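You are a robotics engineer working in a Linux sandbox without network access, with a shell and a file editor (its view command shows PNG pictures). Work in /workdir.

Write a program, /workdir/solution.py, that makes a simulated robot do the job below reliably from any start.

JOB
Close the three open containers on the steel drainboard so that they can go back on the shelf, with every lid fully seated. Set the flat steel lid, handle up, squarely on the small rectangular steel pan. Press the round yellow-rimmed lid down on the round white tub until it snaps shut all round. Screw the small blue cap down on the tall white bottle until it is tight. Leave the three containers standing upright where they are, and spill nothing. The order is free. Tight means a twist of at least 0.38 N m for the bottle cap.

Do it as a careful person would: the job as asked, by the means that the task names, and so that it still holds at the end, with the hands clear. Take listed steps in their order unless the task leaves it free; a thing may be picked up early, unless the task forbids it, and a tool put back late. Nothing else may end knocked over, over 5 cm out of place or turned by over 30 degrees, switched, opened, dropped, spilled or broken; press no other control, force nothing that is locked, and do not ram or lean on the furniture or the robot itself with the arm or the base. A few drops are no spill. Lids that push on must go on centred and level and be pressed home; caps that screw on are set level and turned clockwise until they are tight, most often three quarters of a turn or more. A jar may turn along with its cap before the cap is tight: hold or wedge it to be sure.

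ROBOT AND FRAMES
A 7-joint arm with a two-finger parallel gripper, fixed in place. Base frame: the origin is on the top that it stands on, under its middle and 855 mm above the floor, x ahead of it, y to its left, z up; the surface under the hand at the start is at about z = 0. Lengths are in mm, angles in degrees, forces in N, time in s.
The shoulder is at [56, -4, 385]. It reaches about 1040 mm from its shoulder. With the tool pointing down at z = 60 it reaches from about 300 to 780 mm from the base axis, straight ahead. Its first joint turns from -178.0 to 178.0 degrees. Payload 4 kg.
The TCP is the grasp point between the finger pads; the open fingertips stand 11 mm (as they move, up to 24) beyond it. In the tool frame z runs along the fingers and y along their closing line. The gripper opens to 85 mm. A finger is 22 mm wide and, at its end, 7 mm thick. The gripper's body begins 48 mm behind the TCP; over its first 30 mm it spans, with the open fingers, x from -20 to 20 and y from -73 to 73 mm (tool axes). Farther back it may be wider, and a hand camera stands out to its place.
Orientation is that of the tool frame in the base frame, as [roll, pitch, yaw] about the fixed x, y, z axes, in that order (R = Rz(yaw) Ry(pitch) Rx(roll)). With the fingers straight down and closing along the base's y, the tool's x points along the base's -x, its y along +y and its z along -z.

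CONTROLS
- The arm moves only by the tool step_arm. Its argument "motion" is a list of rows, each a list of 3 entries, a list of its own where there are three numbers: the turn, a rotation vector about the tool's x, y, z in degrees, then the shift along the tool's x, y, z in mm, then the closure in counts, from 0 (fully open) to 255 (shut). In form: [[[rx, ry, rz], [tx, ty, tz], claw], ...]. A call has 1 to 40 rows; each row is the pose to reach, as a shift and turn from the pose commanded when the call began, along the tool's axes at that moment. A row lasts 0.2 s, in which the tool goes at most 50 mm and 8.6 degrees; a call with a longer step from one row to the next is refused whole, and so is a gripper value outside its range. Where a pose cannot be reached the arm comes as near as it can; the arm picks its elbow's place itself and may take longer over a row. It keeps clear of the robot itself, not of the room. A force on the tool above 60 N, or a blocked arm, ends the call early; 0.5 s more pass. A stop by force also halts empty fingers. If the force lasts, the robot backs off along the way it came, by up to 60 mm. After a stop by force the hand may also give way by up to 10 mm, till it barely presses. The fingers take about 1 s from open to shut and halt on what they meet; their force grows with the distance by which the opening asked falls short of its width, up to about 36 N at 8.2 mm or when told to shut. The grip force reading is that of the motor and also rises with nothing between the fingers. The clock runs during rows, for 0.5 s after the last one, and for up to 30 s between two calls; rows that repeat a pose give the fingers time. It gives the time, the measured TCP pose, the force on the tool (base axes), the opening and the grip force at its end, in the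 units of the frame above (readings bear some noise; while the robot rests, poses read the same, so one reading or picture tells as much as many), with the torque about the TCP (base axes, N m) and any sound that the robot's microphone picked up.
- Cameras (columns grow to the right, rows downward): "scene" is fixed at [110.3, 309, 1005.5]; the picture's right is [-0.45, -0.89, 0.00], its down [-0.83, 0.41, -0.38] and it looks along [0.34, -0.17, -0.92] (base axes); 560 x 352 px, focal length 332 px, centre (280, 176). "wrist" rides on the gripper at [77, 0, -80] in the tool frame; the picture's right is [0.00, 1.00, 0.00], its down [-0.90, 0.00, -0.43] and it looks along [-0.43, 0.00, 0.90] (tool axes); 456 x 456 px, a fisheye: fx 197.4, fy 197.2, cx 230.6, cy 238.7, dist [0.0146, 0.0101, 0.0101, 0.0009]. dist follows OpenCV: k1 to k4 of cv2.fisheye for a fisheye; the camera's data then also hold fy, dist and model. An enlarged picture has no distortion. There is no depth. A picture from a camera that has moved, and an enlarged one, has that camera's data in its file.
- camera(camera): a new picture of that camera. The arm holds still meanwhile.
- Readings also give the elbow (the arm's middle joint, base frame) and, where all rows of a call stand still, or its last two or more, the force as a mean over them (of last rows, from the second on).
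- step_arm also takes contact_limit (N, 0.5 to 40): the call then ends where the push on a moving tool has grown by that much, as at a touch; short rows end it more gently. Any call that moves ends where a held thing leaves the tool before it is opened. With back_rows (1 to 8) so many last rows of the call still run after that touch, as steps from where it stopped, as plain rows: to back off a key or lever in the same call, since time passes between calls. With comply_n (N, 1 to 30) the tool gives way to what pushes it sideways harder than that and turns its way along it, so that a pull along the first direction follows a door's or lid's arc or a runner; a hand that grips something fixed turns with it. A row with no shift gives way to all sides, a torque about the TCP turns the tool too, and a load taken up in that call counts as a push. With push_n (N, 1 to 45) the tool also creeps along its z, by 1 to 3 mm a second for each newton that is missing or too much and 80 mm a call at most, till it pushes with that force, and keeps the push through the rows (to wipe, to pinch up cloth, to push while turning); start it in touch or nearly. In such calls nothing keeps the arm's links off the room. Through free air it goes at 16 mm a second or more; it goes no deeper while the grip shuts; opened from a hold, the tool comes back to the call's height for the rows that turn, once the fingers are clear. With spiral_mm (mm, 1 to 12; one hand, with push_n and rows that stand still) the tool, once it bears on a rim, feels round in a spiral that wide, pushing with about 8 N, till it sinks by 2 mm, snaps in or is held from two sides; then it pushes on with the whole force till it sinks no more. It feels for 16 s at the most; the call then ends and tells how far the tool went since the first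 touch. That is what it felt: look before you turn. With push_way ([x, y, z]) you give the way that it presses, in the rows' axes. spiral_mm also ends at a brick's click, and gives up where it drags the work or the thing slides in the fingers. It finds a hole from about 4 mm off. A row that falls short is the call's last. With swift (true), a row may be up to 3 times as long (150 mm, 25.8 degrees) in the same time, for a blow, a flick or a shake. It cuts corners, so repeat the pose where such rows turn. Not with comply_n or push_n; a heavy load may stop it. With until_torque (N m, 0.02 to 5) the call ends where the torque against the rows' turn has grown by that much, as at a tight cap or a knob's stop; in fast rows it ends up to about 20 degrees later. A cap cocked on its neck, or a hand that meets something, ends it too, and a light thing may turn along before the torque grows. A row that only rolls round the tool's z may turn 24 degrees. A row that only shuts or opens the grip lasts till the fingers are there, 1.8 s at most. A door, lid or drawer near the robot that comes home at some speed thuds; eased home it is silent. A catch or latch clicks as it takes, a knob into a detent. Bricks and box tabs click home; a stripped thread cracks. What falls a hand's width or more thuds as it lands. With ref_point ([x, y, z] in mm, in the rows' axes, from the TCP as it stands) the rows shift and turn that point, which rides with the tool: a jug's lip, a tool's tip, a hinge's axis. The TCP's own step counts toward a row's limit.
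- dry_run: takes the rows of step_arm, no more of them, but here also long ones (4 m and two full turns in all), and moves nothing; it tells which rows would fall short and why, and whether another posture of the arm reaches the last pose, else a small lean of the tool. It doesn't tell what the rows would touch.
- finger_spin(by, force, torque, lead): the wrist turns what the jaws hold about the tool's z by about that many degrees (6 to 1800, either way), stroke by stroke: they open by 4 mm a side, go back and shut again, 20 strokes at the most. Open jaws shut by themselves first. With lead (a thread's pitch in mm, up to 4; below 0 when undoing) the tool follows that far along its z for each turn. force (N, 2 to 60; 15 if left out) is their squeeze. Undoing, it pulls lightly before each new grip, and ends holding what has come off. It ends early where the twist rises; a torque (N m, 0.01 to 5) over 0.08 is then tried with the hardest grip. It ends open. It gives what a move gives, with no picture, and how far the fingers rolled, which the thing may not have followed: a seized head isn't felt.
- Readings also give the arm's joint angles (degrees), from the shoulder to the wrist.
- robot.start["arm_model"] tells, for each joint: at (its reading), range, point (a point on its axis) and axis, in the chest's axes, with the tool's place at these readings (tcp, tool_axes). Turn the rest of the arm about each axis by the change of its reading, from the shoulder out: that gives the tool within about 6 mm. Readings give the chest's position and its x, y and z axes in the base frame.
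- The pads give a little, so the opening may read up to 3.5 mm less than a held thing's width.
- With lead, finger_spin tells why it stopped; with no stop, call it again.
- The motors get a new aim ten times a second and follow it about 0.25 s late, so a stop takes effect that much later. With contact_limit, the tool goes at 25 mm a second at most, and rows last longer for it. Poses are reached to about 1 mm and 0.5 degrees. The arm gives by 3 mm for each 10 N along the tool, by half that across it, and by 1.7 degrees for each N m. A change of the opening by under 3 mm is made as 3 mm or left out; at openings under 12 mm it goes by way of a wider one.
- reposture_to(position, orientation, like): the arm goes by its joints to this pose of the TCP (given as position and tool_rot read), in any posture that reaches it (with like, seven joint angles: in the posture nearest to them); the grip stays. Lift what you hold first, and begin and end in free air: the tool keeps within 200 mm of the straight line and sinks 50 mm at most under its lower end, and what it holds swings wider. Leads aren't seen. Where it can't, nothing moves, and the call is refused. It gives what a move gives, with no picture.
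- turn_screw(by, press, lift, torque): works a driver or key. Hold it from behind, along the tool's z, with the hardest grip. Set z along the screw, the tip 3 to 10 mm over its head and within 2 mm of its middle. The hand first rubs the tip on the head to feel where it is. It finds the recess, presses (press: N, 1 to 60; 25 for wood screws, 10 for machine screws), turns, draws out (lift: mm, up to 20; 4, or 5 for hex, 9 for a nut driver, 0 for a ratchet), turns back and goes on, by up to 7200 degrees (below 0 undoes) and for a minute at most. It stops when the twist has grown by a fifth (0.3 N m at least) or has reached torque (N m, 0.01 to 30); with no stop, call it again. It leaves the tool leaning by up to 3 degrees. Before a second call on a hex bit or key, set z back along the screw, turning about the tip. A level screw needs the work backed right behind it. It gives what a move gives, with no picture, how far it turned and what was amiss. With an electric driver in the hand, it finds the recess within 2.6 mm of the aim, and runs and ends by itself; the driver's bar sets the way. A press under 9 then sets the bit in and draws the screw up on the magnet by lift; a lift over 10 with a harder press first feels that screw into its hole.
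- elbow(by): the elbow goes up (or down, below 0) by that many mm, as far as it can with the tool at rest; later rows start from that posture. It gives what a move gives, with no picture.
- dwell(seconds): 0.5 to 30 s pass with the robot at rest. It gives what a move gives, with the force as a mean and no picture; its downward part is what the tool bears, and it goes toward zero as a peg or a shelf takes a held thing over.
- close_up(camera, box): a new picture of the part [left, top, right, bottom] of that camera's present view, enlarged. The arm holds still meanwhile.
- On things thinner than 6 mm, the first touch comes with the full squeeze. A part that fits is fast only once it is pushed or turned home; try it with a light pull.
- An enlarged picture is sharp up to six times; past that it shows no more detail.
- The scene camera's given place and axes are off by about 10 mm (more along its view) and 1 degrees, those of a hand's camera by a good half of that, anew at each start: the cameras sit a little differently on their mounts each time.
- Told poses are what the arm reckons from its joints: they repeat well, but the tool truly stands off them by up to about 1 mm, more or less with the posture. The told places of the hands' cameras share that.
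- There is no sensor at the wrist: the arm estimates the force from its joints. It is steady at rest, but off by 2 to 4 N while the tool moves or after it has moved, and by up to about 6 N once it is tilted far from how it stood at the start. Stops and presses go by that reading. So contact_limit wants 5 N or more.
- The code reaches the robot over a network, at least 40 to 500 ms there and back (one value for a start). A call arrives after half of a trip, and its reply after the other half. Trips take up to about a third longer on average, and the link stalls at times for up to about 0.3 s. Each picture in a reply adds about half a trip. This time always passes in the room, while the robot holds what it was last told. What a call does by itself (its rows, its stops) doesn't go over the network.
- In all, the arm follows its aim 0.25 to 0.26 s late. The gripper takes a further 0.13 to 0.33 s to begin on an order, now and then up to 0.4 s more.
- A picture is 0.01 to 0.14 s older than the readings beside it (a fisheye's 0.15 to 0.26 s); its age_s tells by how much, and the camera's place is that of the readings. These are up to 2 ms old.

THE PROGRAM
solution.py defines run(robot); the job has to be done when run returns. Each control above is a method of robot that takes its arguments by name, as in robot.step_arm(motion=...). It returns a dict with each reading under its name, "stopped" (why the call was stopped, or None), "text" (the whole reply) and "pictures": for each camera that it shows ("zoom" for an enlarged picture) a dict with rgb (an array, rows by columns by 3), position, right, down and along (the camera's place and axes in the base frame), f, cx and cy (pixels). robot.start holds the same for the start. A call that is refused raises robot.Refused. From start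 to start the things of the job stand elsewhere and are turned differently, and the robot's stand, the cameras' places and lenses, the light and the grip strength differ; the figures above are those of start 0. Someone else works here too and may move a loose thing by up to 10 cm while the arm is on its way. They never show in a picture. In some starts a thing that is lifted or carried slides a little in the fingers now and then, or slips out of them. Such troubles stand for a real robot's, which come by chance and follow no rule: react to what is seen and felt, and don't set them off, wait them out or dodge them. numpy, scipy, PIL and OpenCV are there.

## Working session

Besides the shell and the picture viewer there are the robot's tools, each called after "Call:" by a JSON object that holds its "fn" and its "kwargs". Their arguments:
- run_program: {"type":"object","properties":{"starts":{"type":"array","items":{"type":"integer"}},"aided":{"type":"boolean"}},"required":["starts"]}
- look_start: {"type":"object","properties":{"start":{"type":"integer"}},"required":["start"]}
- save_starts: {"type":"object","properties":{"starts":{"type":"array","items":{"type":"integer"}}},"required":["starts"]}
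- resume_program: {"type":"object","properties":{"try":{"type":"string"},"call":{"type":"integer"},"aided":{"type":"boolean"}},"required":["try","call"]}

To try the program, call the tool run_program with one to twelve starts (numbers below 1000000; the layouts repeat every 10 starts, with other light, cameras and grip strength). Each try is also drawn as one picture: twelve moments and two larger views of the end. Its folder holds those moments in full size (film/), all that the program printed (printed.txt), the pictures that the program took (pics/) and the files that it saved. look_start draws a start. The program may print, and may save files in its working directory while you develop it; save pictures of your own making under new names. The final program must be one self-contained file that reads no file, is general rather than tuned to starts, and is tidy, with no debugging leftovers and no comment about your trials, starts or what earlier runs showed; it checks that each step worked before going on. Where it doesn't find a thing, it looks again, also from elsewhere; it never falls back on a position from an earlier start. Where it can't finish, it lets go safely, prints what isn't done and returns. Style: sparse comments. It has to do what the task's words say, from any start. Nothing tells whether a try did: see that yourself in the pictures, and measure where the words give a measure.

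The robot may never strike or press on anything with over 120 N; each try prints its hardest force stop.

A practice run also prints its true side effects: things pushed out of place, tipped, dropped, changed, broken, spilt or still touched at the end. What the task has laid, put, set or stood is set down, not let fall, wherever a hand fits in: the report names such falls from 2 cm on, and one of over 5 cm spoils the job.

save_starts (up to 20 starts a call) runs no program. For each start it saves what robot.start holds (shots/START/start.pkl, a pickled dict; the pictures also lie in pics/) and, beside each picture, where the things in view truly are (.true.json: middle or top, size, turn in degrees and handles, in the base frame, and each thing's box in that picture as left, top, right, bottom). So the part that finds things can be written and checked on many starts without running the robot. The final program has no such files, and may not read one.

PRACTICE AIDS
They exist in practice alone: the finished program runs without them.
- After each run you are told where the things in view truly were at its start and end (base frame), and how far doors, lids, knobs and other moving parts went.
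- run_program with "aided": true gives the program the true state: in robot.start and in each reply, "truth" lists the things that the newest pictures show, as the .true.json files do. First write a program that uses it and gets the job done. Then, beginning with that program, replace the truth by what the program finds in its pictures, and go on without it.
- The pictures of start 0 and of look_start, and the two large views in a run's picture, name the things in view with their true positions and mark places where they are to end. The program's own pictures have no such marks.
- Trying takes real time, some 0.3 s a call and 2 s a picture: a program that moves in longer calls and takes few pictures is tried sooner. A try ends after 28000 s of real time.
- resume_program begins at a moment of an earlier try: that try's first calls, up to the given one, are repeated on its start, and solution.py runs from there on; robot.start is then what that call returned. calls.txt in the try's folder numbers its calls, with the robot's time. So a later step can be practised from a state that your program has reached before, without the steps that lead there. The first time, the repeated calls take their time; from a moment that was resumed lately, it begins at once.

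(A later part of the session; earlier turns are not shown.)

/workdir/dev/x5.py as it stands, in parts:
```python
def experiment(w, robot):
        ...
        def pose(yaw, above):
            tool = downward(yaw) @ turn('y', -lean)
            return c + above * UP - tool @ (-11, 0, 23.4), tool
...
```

Call:
{"fn": "run_program", "kwargs": {"starts": [2,4,9,12], "aided": true}}

```text
start 2: the program ran to its end; ended at 139 s after 84 calls; force stops 0; side effects: detergent bottle/cap is still touched; picture: runs/028_start2/film.png
truly, at the start (base frame, mm): steel pan lid middle [244.0, 455.0, 18.0], turned -101.0 degrees; sixth size steel pan middle [564.0, 412.0, 33.0], turned 114.0 degrees; soda crystals tub middle [445.0, 181.0, 54.0], turned 57.0 degrees; pot detergent bottle middle [581.0, 68.0, 119.0], turned -91.0 degrees; bottle cap middle [280.0, 230.0, 9.0], turned -90.0 degrees
truly, at the end (base frame, mm): steel pan lid middle [244.0, 455.0, 18.0], turned -101.0 degrees; sixth size steel pan middle [564.0, 412.0, 33.0], turned 114.0 degrees; soda crystals tub middle [401.0, 156.0, 54.0], turned 54.0 degrees; pot detergent bottle middle [582.0, 69.0, 119.0], turned -93.0 degrees; bottle cap middle [582.0, 69.0, 233.0], turned 2.0 degrees; lid middle [400.0, 29.0, 5.0], turned -90.0 degrees
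truly, parts that move: left mixer hot tap turns from 0 (shut) to 120 (open) degrees: 0 at the start, 0 to 0 on the way, 0 at the end; left swing spout turns from -70 (shut) to 70 (open) degrees: -38 at the start, -38 to -38 on the way, -38 at the end
grip 25.7 44.9 turned 0 bot -91 [581.0, 69.0] cap -124 [581.0, 69.0, 235.0] w 44.9
turned 232 bot -93 [582.0, 69.0] cap 2 [582.0, 69.0, 233.0] w 60.5
  [84] step_arm [] stopped in row 3: the force on the tool changed by as much as was asked; the commanded pose now lies on the ro [582.2, 42.3, 261.4] 34.1
Traceback (most recent call last):
  File "solution.py", line 1239, in run
    _S['robot'] = robot = _Proxy(robot); w = Worker(robot); w.scout.survey(); experiment(w, robot)
                                                                              ~~~~~~~~~~^^^^^^^^^^
  File "solution.py", line 1268, in experiment
    arm.feel_to(path[1][0]); f0 = arm.force; arm.touch(path[2][0][2] - 8); top = arm.position
    ~~~~~~~~~~~^^^^^^^^^^^^
  File "solution.py", line 526, in feel_to
    self.go(position, contact_limit=10, **options)
    ~~~~~~~^^^^^^^^^^^^^^^^^^^^^^^^^^^^^^^^^^^^^^^
  File "solution.py", line 517, in go
    raise Trouble(f"the arm was stopped: {self.stopped}")
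<run_path>.Trouble: the arm was stopped: stopped in row 3: the force on the tool changed by as much as was asked; the commanded pose now lies on the row's line, as far along as the tool got
calls 84 time 138.6

start 4: the program ran to its end; ended at 131 s after 84 calls; force stops 0; side effects: detergent bottle/cap is still touched; picture: runs/028_start4/film.png
truly, at the start (base frame, mm): steel pan lid middle [180.0, 363.0, 18.0], turned 3.0 degrees; sixth size steel pan middle [450.0, 437.0, 33.0], turned -117.0 degrees; soda crystals tub middle [418.0, 172.0, 54.0], turned -2.0 degrees; pot detergent bottle middle [550.0, 43.0, 119.0], turned -61.0 degrees
truly, at the end (base frame, mm): steel pan lid middle [180.0, 363.0, 18.0], turned 3.0 degrees; sixth size steel pan middle [450.0, 437.0, 33.0], turned -117.0 degrees; soda crystals tub middle [418.0, 172.0, 54.0], turned -2.0 degrees; pot detergent bottle middle [553.0, 43.0, 119.0], turned -64.0 degrees; bottle cap middle [553.0, 43.0, 233.0], turned -42.0 degrees; lid middle [400.0, 9.0, 5.0], turned -90.0 degrees; left mixer hot tap middle [635.0, -280.0, 158.0], turned to 0.0 degrees (shut 0.0, open 120.0); left swing spout middle [573.0, -332.0, 201.0], turned to -38.0 degrees (shut -70.0, open 70.0)
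truly, parts that move: left mixer hot tap turns from 0 (shut) to 120 (open) degrees: 0 at the start, 0 to 0 on the way, 0 at the end; left swing spout turns from -70 (shut) to 70 (open) degrees: -38 at the start, -38 to -38 on the way, -38 at the end
grip 29.6 44.9 turned 0 bot -61 [551.0, 43.0] cap -168 [551.0, 43.0, 235.0] w 44.9
turned 231 bot -64 [553.0, 43.0] cap -42 [553.0, 43.0, 233.0] w 60.8
  [83] step_arm [] stopped in row 3: the force on the tool changed by as much as was asked; the commanded pose now lies on the ro [553.4, 17.8, 263.4] 32.8
Traceback (most recent call last):
  File "solution.py", line 1239, in run
    _S['robot'] = robot = _Proxy(robot); w = Worker(robot); w.scout.survey(); experiment(w, robot)
                                                                              ~~~~~~~~~~^^^^^^^^^^
  File "solution.py", line 1268, in experiment
    arm.feel_to(path[1][0]); f0 = arm.force; arm.touch(path[2][0][2] - 8); top = arm.position
    ~~~~~~~~~~~^^^^^^^^^^^^
  File "solution.py", line 526, in feel_to
    self.go(position, contact_limit=10, **options)
    ~~~~~~~^^^^^^^^^^^^^^^^^^^^^^^^^^^^^^^^^^^^^^^
  File "solution.py", line 517, in go
    raise Trouble(f"the arm was stopped: {self.stopped}")
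<run_path>.Trouble: the arm was stopped: stopped in row 3: the force on the tool changed by as much as was asked; the commanded pose now lies on the row's line, as far along as the tool got
calls 83 time 131.3

start 9: the program ran to its end; ended at 166 s after 89 calls; force stops 0; side effects: detergent bottle/cap is still touched; picture: runs/028_start9/film.png
truly, at the start (base frame, mm): steel pan lid middle [385.0, 153.0, 18.0], turned 69.0 degrees; sixth size steel pan middle [559.0, -30.0, 33.0], turned 20.0 degrees; soda crystals tub middle [383.0, -192.0, 54.0], turned 167.0 degrees; pot detergent bottle middle [291.0, -390.0, 119.0], turned -92.0 degrees; left swing spout middle [100.0, -640.0, 201.0], turned to -38.0 degrees (shut -70.0, open 70.0); left mixer hot tap middle [180.0, -647.0, 158.0], turned to 0.0 degrees (shut 0.0, open 120.0); lid middle [224.0, -271.0, 5.0], turned -135.0 degrees
truly, at the end (base frame, mm): steel pan lid middle [385.0, 153.0, 18.0], turned 69.0 degrees; sixth size steel pan middle [559.0, -30.0, 33.0], turned 20.0 degrees; soda crystals tub middle [383.0, -192.0, 54.0], turned 167.0 degrees; pot detergent bottle middle [291.0, -389.0, 119.0], turned -92.0 degrees; bottle cap middle [291.0, -389.0, 233.0], turned -9.0 degrees; lid middle [224.0, -271.0, 5.0], turned -135.0 degrees; left mixer hot tap middle [180.0, -647.0, 158.0], turned to 0.0 degrees (shut 0.0, open 120.0); left swing spout middle [100.0, -640.0, 201.0], turned to -38.0 degrees (shut -70.0, open 70.0)
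truly, parts that move: left swing spout turns from -70 (shut) to 70 (open) degrees: -38 at the start, -38 to -38 on the way, -38 at the end; left mixer hot tap turns from 0 (shut) to 120 (open) degrees: 0 at the start, 0 to 0 on the way, 0 at the end
grip 23.6 44.8 turned 0 bot -92 [292.0, -389.0] cap -135 [292.0, -389.0, 235.0] w 44.8
turned 234 bot -92 [292.0, -389.0] cap -9 [292.0, -389.0, 233.0] w 60.4
  [89] step_arm [] stopped in row 3: the force on the tool changed by as much as was asked; the commanded pose now lies on the ro [305.0, -366.9, 263.5] 33.6
Traceback (most recent call last):
  File "solution.py", line 1239, in run
    _S['robot'] = robot = _Proxy(robot); w = Worker(robot); w.scout.survey(); experiment(w, robot)
                                                                              ~~~~~~~~~~^^^^^^^^^^
  File "solution.py", line 1268, in experiment
    arm.feel_to(path[1][0]); f0 = arm.force; arm.touch(path[2][0][2] - 8); top = arm.position
    ~~~~~~~~~~~^^^^^^^^^^^^
  File "solution.py", line 526, in feel_to
    self.go(position, contact_limit=10, **options)
    ~~~~~~~^^^^^^^^^^^^^^^^^^^^^^^^^^^^^^^^^^^^^^^
  File "solution.py", line 517, in go
    raise Trouble(f"the arm was stopped: {self.stopped}")
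<run_path>.Trouble: the arm was stopped: stopped in row 3: the force on the tool changed by as much as was asked; the commanded pose now lies on the row's line, as far along as the tool got
calls 89 time 165.4

start 12: the program ran to its end; ended at 159 s after 88 calls; force stops 0; side effects: detergent bottle/cap is still touched; picture: runs/028_start12/film.png
truly, at the start (base frame, mm): steel pan lid middle [244.0, 455.0, 18.0], turned -101.0 degrees; sixth size steel pan middle [564.0, 412.0, 33.0], turned 114.0 degrees; soda crystals tub middle [445.0, 181.0, 54.0], turned 57.0 degrees; pot detergent bottle middle [581.0, 68.0, 119.0], turned -91.0 degrees
truly, at the end (base frame, mm): steel pan lid middle [244.0, 455.0, 18.0], turned -101.0 degrees; sixth size steel pan middle [564.0, 412.0, 33.0], turned 114.0 degrees; soda crystals tub middle [445.0, 181.0, 54.0], turned 57.0 degrees; pot detergent bottle middle [581.0, 69.0, 119.0], turned -92.0 degrees; bottle cap middle [581.0, 69.0, 233.0], turned -40.0 degrees; lid middle [400.0, 29.0, 5.0], turned -90.0 degrees
truly, parts that move: left mixer hot tap turns from 0 (shut) to 120 (open) degrees: 0 at the start, 0 to 0 on the way, 0 at the end; left swing spout turns from -70 (shut) to 70 (open) degrees: -38 at the start, -38 to -38 on the way, -38 at the end
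grip 25.2 44.4 turned 0 bot -91 [581.0, 68.0] cap -168 [581.0, 68.0, 235.0] w 44.4
turned 231 bot -92 [581.0, 69.0] cap -40 [581.0, 69.0, 233.0] w 59.9
  [88] step_arm [] stopped in row 3: the force on the tool changed by as much as was asked; the commanded pose now lies on the ro [580.7, 43.1, 263.7] 32.9
Traceback (most recent call last):
  File "solution.py", line 1239, in run
    _S['robot'] = robot = _Proxy(robot); w = Worker(robot); w.scout.survey(); experiment(w, robot)
                                                                              ~~~~~~~~~~^^^^^^^^^^
  File "solution.py", line 1268, in experiment
    arm.feel_to(path[1][0]); f0 = arm.force; arm.touch(path[2][0][2] - 8); top = arm.position
    ~~~~~~~~~~~^^^^^^^^^^^^
  File "solution.py", line 526, in feel_to
    self.go(position, contact_limit=10, **options)
    ~~~~~~~^^^^^^^^^^^^^^^^^^^^^^^^^^^^^^^^^^^^^^^
  File "solution.py", line 517, in go
    raise Trouble(f"the arm was stopped: {self.stopped}")
<run_path>.Trouble: the arm was stopped: stopped in row 3: the force on the tool changed by as much as was asked; the commanded pose now lies on the row's line, as far along as the tool got
calls 88 time 158.8
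```

```bash
cd /workdir; sed -i "s/turn('y', -lean)/turn('y', lean)/" dev/x5.py; cat src/*.py dev/quick.py dev/x5.py > solution.py
```

```text
(no output)
```

Call:
{"fn": "run_program", "kwargs": {"starts": [2,4,9,12], "aided": true}}

```text
start 2: the program ran to its end; ended at 184 s after 119 calls; force stops 0; side effects: none; picture: runs/029_start2/film.png
truly, at the start (base frame, mm): steel pan lid middle [244.0, 455.0, 18.0], turned -101.0 degrees; sixth size steel pan middle [564.0, 412.0, 33.0], turned 114.0 degrees; soda crystals tub middle [445.0, 181.0, 54.0], turned 57.0 degrees; pot detergent bottle middle [581.0, 68.0, 119.0], turned -91.0 degrees; bottle cap middle [280.0, 230.0, 9.0], turned -90.0 degrees
truly, at the end (base frame, mm): steel pan lid middle [244.0, 455.0, 18.0], turned -101.0 degrees; sixth size steel pan middle [564.0, 412.0, 33.0], turned 114.0 degrees; soda crystals tub middle [445.0, 181.0, 54.0], turned 57.0 degrees; pot detergent bottle middle [583.0, 68.0, 119.0], turned -104.0 degrees; bottle cap middle [583.0, 68.0, 232.0], turned -79.0 degrees; lid middle [400.0, 29.0, 5.0], turned -90.0 degrees; left mixer hot tap middle [635.0, -280.0, 158.0], turned to 0.0 degrees (shut 0.0, open 120.0); left swing spout middle [573.0, -332.0, 201.0], turned to -38.0 degrees (shut -70.0, open 70.0)
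truly, parts that move: left mixer hot tap turns from 0 (shut) to 120 (open) degrees: 0 at the start, 0 to 0 on the way, 0 at the end; left swing spout turns from -70 (shut) to 70 (open) degrees: -38 at the start, -38 to -38 on the way, -38 at the end
grip 25.2 44.4 turned 0 bot -91 [581.0, 69.0] cap -166 [581.0, 69.0, 235.0] w 44.4
turned 226 bot -99 [585.0, 69.0] cap -40 [585.0, 69.0, 233.0] w 60.0
lean 55 yaw 135 x up 0.82 touch [0.4 0.6 0.5] [2.2 0.7 2. ] [-0.2  0.2 -0.3] [ 79.4  60.7  71.3 112.1  -6.5  21.2 -72.3]
  push [-3.6  1.3 20.8] [ 0.6  0.4 -0.9] 33.6
  push [-2.8  0.2 31.1] [ 0.3  0.6 -1.2] 34.1
  push [-0.1 -2.9 40.2] [ 1.2 -1.3 -2.9] 45.6
  push [-7.   1.7 48.6] [-0.4 -0.2 -1.4] 34.1
  push [ 0.1 -2.7 44.9] [-1.1 -1.6 -2.2] 38.4
   [-0.4 -1.7 43.3] -0.14 turned 236 bot -99 [585.0, 69.0] cap -50 [585.0, 69.0, 232.0] w 31.9
   [ 0.2 -0.1 40. ] -0.14 turned 246 bot -99 [585.0, 69.0] cap -60 [585.0, 69.0, 232.0] w 31.2
   [ 0.2 -0.6 38.3] 0.57 turned 253 bot -99 [585.0, 69.0] cap -67 [584.0, 69.0, 232.0] w 31.2
   [ 1.3 -0.9 37.6] 0.16 turned 253 bot -103 [583.0, 68.0] cap -71 [582.0, 68.0, 232.0] w 31.9
  [94] step_arm [] stopped in row 5: the held thing left the tool; the commanded pose is now the measured one [578.9, 83.0, 275.8] 32.9
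lean 82 yaw 135 x up 0.99 touch [ 0.2 -0.4  0.2] [1.2 0.9 3.7] [ 0.1  0.2 -0.2] [  84.2   77.5   60.3  112.5   48.7   30.4 -144.9]
  push [ 0.2  1.8 18. ] [-0.1  0.  -0.8] 32.9
  push [-1.2  1.8 27.2] [ 0.   0.2 -1.2] 32.9
  push [ 0.4  1.9 35.8] [-0.1  0.5 -1.3] 32.9
  push [-0.2  1.6 42.7] [-0.1  0.6 -1.5] 32.9
  push [ 2.   0.6 45.6] [-0.2  0.7 -1.6] 32.9
   [-0.5 -0.4 44.6] -0.11 turned 259 bot -104 [583.0, 68.0] cap -78 [583.0, 68.0, 232.0] w 31.9
   [-0.1 -0.6 44.2] -0.06 turned 259 bot -104 [583.0, 68.0] cap -78 [583.0, 68.0, 232.0] w 31.2
   [-1.4 -0.2 44. ] 0.18 turned 260 bot -104 [583.0, 68.0] cap -79 [583.0, 68.0, 232.0] w 30.5
   [-1.9  0.4 41.6] 0.39 turned 260 bot -104 [583.0, 68.0] cap -79 [583.0, 68.0, 232.0] w 30.5
  [119] step_arm [] stopped in row 5: the held thing left the tool; the commanded pose is now the measured one [581.6, 91.6, 263.3] 29.5
calls 119 time 183.4

start 4: the program ran to its end; ended at 171 s after 117 calls; force stops 0; side effects: none; picture: runs/029_start4/film.png
truly, at the start (base frame, mm): steel pan lid middle [180.0, 363.0, 18.0], turned 3.0 degrees; sixth size steel pan middle [450.0, 437.0, 33.0], turned -117.0 degrees; soda crystals tub middle [418.0, 172.0, 54.0], turned -2.0 degrees; pot detergent bottle middle [550.0, 43.0, 119.0], turned -61.0 degrees
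truly, at the end (base frame, mm): steel pan lid middle [180.0, 363.0, 18.0], turned 3.0 degrees; sixth size steel pan middle [450.0, 437.0, 33.0], turned -117.0 degrees; soda crystals tub middle [418.0, 172.0, 54.0], turned -2.0 degrees; pot detergent bottle middle [549.0, 47.0, 119.0], turned -80.0 degrees; bottle cap middle [549.0, 47.0, 232.0], turned -89.0 degrees; lid middle [400.0, 9.0, 5.0], turned -90.0 degrees; left mixer hot tap middle [635.0, -280.0, 158.0], turned to 0.0 degrees (shut 0.0, open 120.0); left swing spout middle [573.0, -332.0, 201.0], turned to -38.0 degrees (shut -70.0, open 70.0)
truly, parts that move: left mixer hot tap turns from 0 (shut) to 120 (open) degrees: 0 at the start, 0 to 0 on the way, 0 at the end; left swing spout turns from -70 (shut) to 70 (open) degrees: -38 at the start, -38 to -38 on the way, -38 at the end
grip 29.5 44.9 turned 0 bot -61 [550.0, 43.0] cap -170 [550.0, 43.0, 235.0] w 44.9
turned 233 bot -62 [551.0, 44.0] cap -44 [551.0, 44.0, 233.0] w 59.5
lean 55 yaw 120 x up 0.82 touch [0.5 0.6 0.5] [ 2.4 -1.9  0.2] [ 0.1  0.2 -0.1] [ 79.   64.9  74.3 106.7  -9.2  37.4 -79.1]
  push [-2.1  0.1 19.6] [ 0.1  0.3 -0.9] 33.1
  push [-2.   0.3 32.5] [ 0.1  0.4 -1.2] 33.5
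  push [-4.8  1.  43.6] [-0.1  0.6 -1.4] 32.8
  push [-3.8 -1.  47.4] [-1.3  0.4 -1.1] 28.3
  push [-0.2 -0.6 46. ] [-2.2 -0.1 -1.5] 30.8
   [-2.1 -0.6 43.3] 0.14 turned 243 bot -62 [551.0, 44.0] cap -54 [551.0, 44.0, 232.0] w 30.4
   [ 0.9 -0.4 40. ] 0.11 turned 252 bot -62 [551.0, 44.0] cap -63 [551.0, 44.0, 232.0] w 30.0
   [ 0.9 -1.5 38.1] 0.52 turned 255 bot -64 [550.0, 44.0] cap -68 [550.0, 44.0, 232.0] w 30.4
   [-0.9 -1.7 37.2] 0.23 turned 255 bot -68 [548.0, 44.0] cap -72 [548.0, 44.0, 232.0] w 30.8
  [92] step_arm [] stopped in row 5: the held thing left the tool; the commanded pose is now the measured one [548.5, 57.4, 276.3] 33.1
lean 82 yaw 120 x up 0.99 touch [0.  0.5 0.3] [ 1.3 -1.9  0. ] [-0.1  0.1 -0.1] [  86.8   90.    76.1  103.7   -0.5   42.3 -101.2]
  push [-2.   2.3 21.2] [ 0.1  0.1 -0.7] 33.1
  push [-1.4  0.9 30.8] [ 0.   0.3 -1. ] 33.1
  push [ 0.8  0.2 40.2] [ 0.   0.4 -1.4] 33.1
  push [ 1.2  0.5 44.2] [-0.1  0.5 -1.6] 33.1
  push [-0.7  1.7 48.8] [ 0.   0.5 -1.6] 33.1
   [-2.5 -1.4 46.5] 0.05 turned 261 bot -69 [548.0, 44.0] cap -79 [548.0, 44.0, 232.0] w 32.4
   [-4.6  0.3 42.3] 0.02 turned 260 bot -73 [547.0, 45.0] cap -82 [547.0, 45.0, 232.0] w 32.8
   [-4.3  2.4 42.5] 0.14 turned 261 bot -77 [548.0, 47.0] cap -87 [548.0, 47.0, 232.0] w 31.2
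   [-3.2  3.9 41.3] 0.33 turned 261 bot -79 [549.0, 47.0] cap -89 [549.0, 47.0, 232.0] w 31.6
  [116] step_arm [] stopped in row 5: the held thing left the tool; the commanded pose is now the measured one [553.7, 65.5, 265.4] 33.1
calls 116 time 170.7

start 9: the program ran to its end; ended at 213 s after 129 calls; force stops 0; side effects: none; picture: runs/029_start9/film.png
truly, at the start (base frame, mm): steel pan lid middle [385.0, 153.0, 18.0], turned 69.0 degrees; sixth size steel pan middle [559.0, -30.0, 33.0], turned 20.0 degrees; soda crystals tub middle [383.0, -192.0, 54.0], turned 167.0 degrees; pot detergent bottle middle [291.0, -390.0, 119.0], turned -92.0 degrees; left swing spout middle [100.0, -640.0, 201.0], turned to -38.0 degrees (shut -70.0, open 70.0); left mixer hot tap middle [180.0, -647.0, 158.0], turned to 0.0 degrees (shut 0.0, open 120.0); lid middle [224.0, -271.0, 5.0], turned -135.0 degrees
truly, at the end (base frame, mm): steel pan lid middle [385.0, 153.0, 18.0], turned 69.0 degrees; sixth size steel pan middle [559.0, -30.0, 33.0], turned 20.0 degrees; soda crystals tub middle [383.0, -192.0, 54.0], turned 167.0 degrees; pot detergent bottle middle [295.0, -387.0, 119.0], turned -104.0 degrees; bottle cap middle [295.0, -387.0, 232.0], turned -50.0 degrees; lid middle [224.0, -271.0, 5.0], turned -135.0 degrees; left mixer hot tap middle [180.0, -647.0, 158.0], turned to 0.0 degrees (shut 0.0, open 120.0); left swing spout middle [100.0, -640.0, 201.0], turned to -38.0 degrees (shut -70.0, open 70.0)
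truly, parts that move: left swing spout turns from -70 (shut) to 70 (open) degrees: -38 at the start, -38 to -38 on the way, -38 at the end; left mixer hot tap turns from 0 (shut) to 120 (open) degrees: 0 at the start, 0 to 0 on the way, 0 at the end
grip 23.1 44.8 turned 0 bot -92 [292.0, -390.0] cap -135 [292.0, -390.0, 235.0] w 44.8
turned 234 bot -92 [292.0, -390.0] cap -9 [292.0, -390.0, 233.0] w 60.4
lean 55 yaw 60 x up 0.82 touch [-0.6  0.7  0.7] [-0.7  2.3  1.6] [-0.1  0.1  0.4] [  15.1   51.2   60.5  117.    23.7   31.4 -108.4]
  push [ 0.5  2.7 22.9] [ 1.4 -0.7 -0.7] 28.8
  push [-0.5 -0.3 36. ] [ 1.2 -0.7 -1.1] 31.2
  push [-0.6  0.8 46. ] [ 1.  -0.5 -1.3] 31.6
  push [ 0.4  0.7 48.6] [ 0.9 -0.5 -1.3] 32.0
  push [-0.1  0.5 45.8] [ 1.  -0.4 -1.4] 32.0
   [-0.8  1.9 47.7] 0.39 turned 244 bot -92 [292.0, -390.0] cap -19 [292.0, -390.0, 232.0] w 32.0
   [-0.1  0.1 41.7] 0.78 turned 252 bot -92 [292.0, -390.0] cap -27 [292.0, -390.0, 232.0] w 32.0
   [-1.5  0.7 36.1] 0.57 turned 257 bot -92 [292.0, -390.0] cap -32 [292.0, -390.0, 232.0] w 38.0
   [-0.4 -2.4 35.3] 0.41 turned 257 bot -93 [292.0, -390.0] cap -33 [292.0, -390.0, 232.0] w 32.0
  [105] step_arm [] stopped in row 5: the held thing left the tool; the commanded pose is now the measured one [302.8, -383.8, 278.4] 33.2
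lean 82 yaw 60 x up 0.99 touch [ 0.4 -0.6  0.4] [-1.8  3.   0. ] [0.1 0.1 0.5] [  27.3   85.1   69.8  113.4   11.8   35.6 -114.2]
  push [ 2.9  1.1 20.1] [ 0.   0.4 -1.1] 33.2
  push [ 2.8 -1.2 32.7] [ 0.   0.6 -1.5] 33.2
  push [ 1.8  1.7 43.8] [ 0.4  0.3 -2.1] 33.2
  push [ 0.7 -0.3 46.2] [ 0.5  0.4 -2.1] 33.2
  push [ 0.7 -0.5 48.2] [ 0.5  0.4 -2.2] 33.2
   [-0.7  2.9 45.8] 0.9 turned 263 bot -95 [293.0, -389.0] cap -41 [293.0, -389.0, 232.0] w 32.4
   [ 1.7  3.5 42.4] 0.37 turned 264 bot -102 [295.0, -388.0] cap -49 [295.0, -388.0, 232.0] w 35.6
   [ 2.9  4.5 41.6] 0.82 turned 263 bot -104 [295.0, -387.0] cap -50 [295.0, -388.0, 232.0] w 32.8
   [ 2.6 -1.4 40. ] 0.12 turned 264 bot -104 [295.0, -387.0] cap -51 [295.0, -387.0, 232.0] w 38.0
  [129] step_arm [] stopped in row 5: the held thing left the tool; the commanded pose is now the measured one [316.1, -384.7, 262.9] 33.2
calls 129 time 213.1

start 12: the program ran to its end; ended at 215 s after 126 calls; force stops 0; side effects: none; picture: runs/029_start12/film.png
truly, at the start (base frame, mm): steel pan lid middle [244.0, 455.0, 18.0], turned -101.0 degrees; sixth size steel pan middle [564.0, 412.0, 33.0], turned 114.0 degrees; soda crystals tub middle [445.0, 181.0, 54.0], turned 57.0 degrees; pot detergent bottle middle [581.0, 68.0, 119.0], turned -91.0 degrees
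truly, at the end (base frame, mm): steel pan lid middle [244.0, 455.0, 18.0], turned -101.0 degrees; sixth size steel pan middle [564.0, 412.0, 33.0], turned 114.0 degrees; soda crystals tub middle [445.0, 181.0, 54.0], turned 57.0 degrees; pot detergent bottle middle [582.0, 69.0, 119.0], turned -94.0 degrees; bottle cap middle [582.0, 69.0, 232.0], turned -69.0 degrees; lid middle [400.0, 29.0, 5.0], turned -90.0 degrees; left mixer hot tap middle [635.0, -280.0, 158.0], turned to 0.0 degrees (shut 0.0, open 120.0); left swing spout middle [573.0, -332.0, 201.0], turned to -38.0 degrees (shut -70.0, open 70.0)
truly, parts that move: left mixer hot tap turns from 0 (shut) to 120 (open) degrees: 0 at the start, 0 to 0 on the way, 0 at the end; left swing spout turns from -70 (shut) to 70 (open) degrees: -38 at the start, -38 to -38 on the way, -38 at the end
grip 26.0 44.4 turned 0 bot -91 [581.0, 68.0] cap -165 [581.0, 68.0, 235.0] w 44.4
turned 232 bot -93 [582.0, 69.0] cap -39 [582.0, 69.0, 233.0] w 59.9
lean 55 yaw 135 x up 0.81 touch [-0.5  0.3  1.2] [-0.5 -3.9  0.8] [0.5 0.2 0.3] [ 77.2  55.4  64.9 112.4  13.   21.7 -90. ]
  push [-2.7  1.9 21.2] [ 0.3  0.1 -0.8] 33.7
  push [-2.5 -0.4 30.6] [ 0.2 -0.2 -1.5] 37.7
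  push [-5.   0.5 44.2] [-0.7  0.  -1.2] 31.4
  push [-3.  -0.1 46.1] [-0.9  0.1 -1.3] 31.4
  push [-1.1 -0.5 47.7] [-1.   0.1 -1.3] 31.4
   [ 2.2 -1.5 44.5] 0.43 turned 241 bot -93 [582.0, 69.0] cap -48 [582.0, 69.0, 232.0] w 31.4
   [-0.7 -2.7 42.5] 0.49 turned 251 bot -93 [582.0, 69.0] cap -58 [582.0, 69.0, 232.0] w 31.4
   [-0.1  0.1 39.4] 0.64 turned 257 bot -93 [582.0, 69.0] cap -64 [582.0, 69.0, 232.0] w 31.1
   [ 1.7 -0.2 39.2] 0.35 turned 256 bot -94 [582.0, 69.0] cap -64 [582.0, 69.0, 232.0] w 31.1
  [102] step_arm [] stopped in row 5: the held thing left the tool; the commanded pose is now the measured one [576.5, 83.0, 276.7] 32.9
lean 82 yaw 135 x up 0.99 touch [0.9 0.4 1. ] [ 0.7 -5.5  1.9] [0.  0.2 0.7] [  80.3   72.6   52.6  111.7   58.9   38.  -153.3]
  push [-0.3  2.7 16.6] [-0.1  0.3 -0.8] 32.9
  push [ 0.8  2.8 26.5] [-0.1  0.4 -1.1] 32.9
  push [ 0.2  2.9 35.9] [-0.3  0.5 -1.4] 32.9
  push [-0.4  2.  43.2] [-0.3  0.7 -1.6] 32.9
  push [-0.1  1.2 44.5] [-0.3  0.8 -1.7] 32.9
   [-0.9 -0.5 44.4] 0.2 turned 261 bot -94 [582.0, 69.0] cap -69 [582.0, 69.0, 232.0] w 33.7
   [-3.6 -1.8 45.8] 0.59 turned 261 bot -94 [582.0, 69.0] cap -69 [582.0, 69.0, 232.0] w 30.3
   [-1.4 -1.4 44. ] 0.35 turned 261 bot -94 [582.0, 69.0] cap -69 [582.0, 69.0, 232.0] w 31.4
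   [-1.5 -2.9 44.6] 0.27 turned 261 bot -94 [582.0, 69.0] cap -69 [582.0, 69.0, 232.0] w 31.8
  [126] step_arm [] stopped in row 5: the held thing left the tool; the commanded pose is now the measured one [582.3, 93.0, 263.8] 33.7
calls 126 time 215.2
```

```bash
cd /workdir; ls runs/025_start1/pics | head -40; sed -n 45,80p runs/025_start1/calls.txt | tr '\n' ';'; cat dev/mont.py; ls runs/025_start1/film
```

```text
000_scene.json
000_scene.png
000_wrist.json
000_wrist.png
001_scene.json
001_scene.png
002_wrist.json
002_wrist.png
023_scene.json
023_scene.png
024_wrist.json
024_wrist.png
025_scene.json
025_scene.png
026_wrist.json
026_wrist.png
044_scene.json
044_scene.png
045_wrist.json
045_wrist.png
052_wrist.json
052_wrist.png
062_wrist.json
062_wrist.png
068_wrist.json
068_wrist.png
078_wrist.json
078_wrist.png
094_wrist.json
094_wrist.png
104_wrist.json
104_wrist.png
107_wrist.json
107_wrist.png
116_wrist.json
116_wrist.png
120_wrist.json
120_wrist.png
125_wrist.json
125_wrist.png
45 87.9 s reposture_to;46 89.1 s step_arm;47 90.2 s step_arm;48 91.3 s step_arm;49 91.5 s camera;50 93.2 s step_arm;51 97.1 s step_arm;52 98.2 s step_arm;53 99.3 s step_arm;54 99.5 s camera;55 101.7 s step_arm;56 102.8 s step_arm;57 104.7 s step_arm;58 106.8 s step_arm;59 108.7 s step_arm;60 111.5 s reposture_to;61 112.6 s step_arm;62 112.8 s camera;63 114.6 s step_arm;64 115.6 s step_arm;65 116.7 s step_arm;66 117.8 s step_arm;67 121.3 s step_arm;68 123.1 s step_arm;69 125.0 s step_arm;70 128.2 s reposture_to;71 131.3 s step_arm;72 132.4 s step_arm;73 133.5 s step_arm;74 133.7 s camera;75 135.3 s step_arm;76 136.3 s step_arm;77 138.4 s step_arm;78 140.5 s step_arm;79 141.6 s step_arm;80 142.7 s step_arm;import sys
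from PIL import Image, ImageDraw
out, cols, size = sys.argv[1], int(sys.argv[2]), int(sys.argv[3]); fs = sys.argv[4:]
ims = [Image.open(f).convert('RGB') for f in fs]
ims = [i.resize((size, int(i.height * size / i.width)), Image.LANCZOS) for i in ims]
h = max(i.height for i in ims)
W = Image.new('RGB', (size * cols, h * ((len(ims) + cols - 1) // cols)))
for k, i in enumerate(ims):
    ImageDraw.Draw(i).text((3, 3), '/'.join(fs[k].split('/')[-3:]).replace('pics/', '')[-36:], fill=(255, 0, 255))
    W.paste(i, (k % cols * size, k // cols * h))
W.save(out)
00_0s.png
01_17s.png
02_31s.png
03_42s.png
04_63s.png
05_76s.png
06_90s.png
07_109s.png
08_128s.png
09_152s.png
10_172s.png
11_195s.png
```

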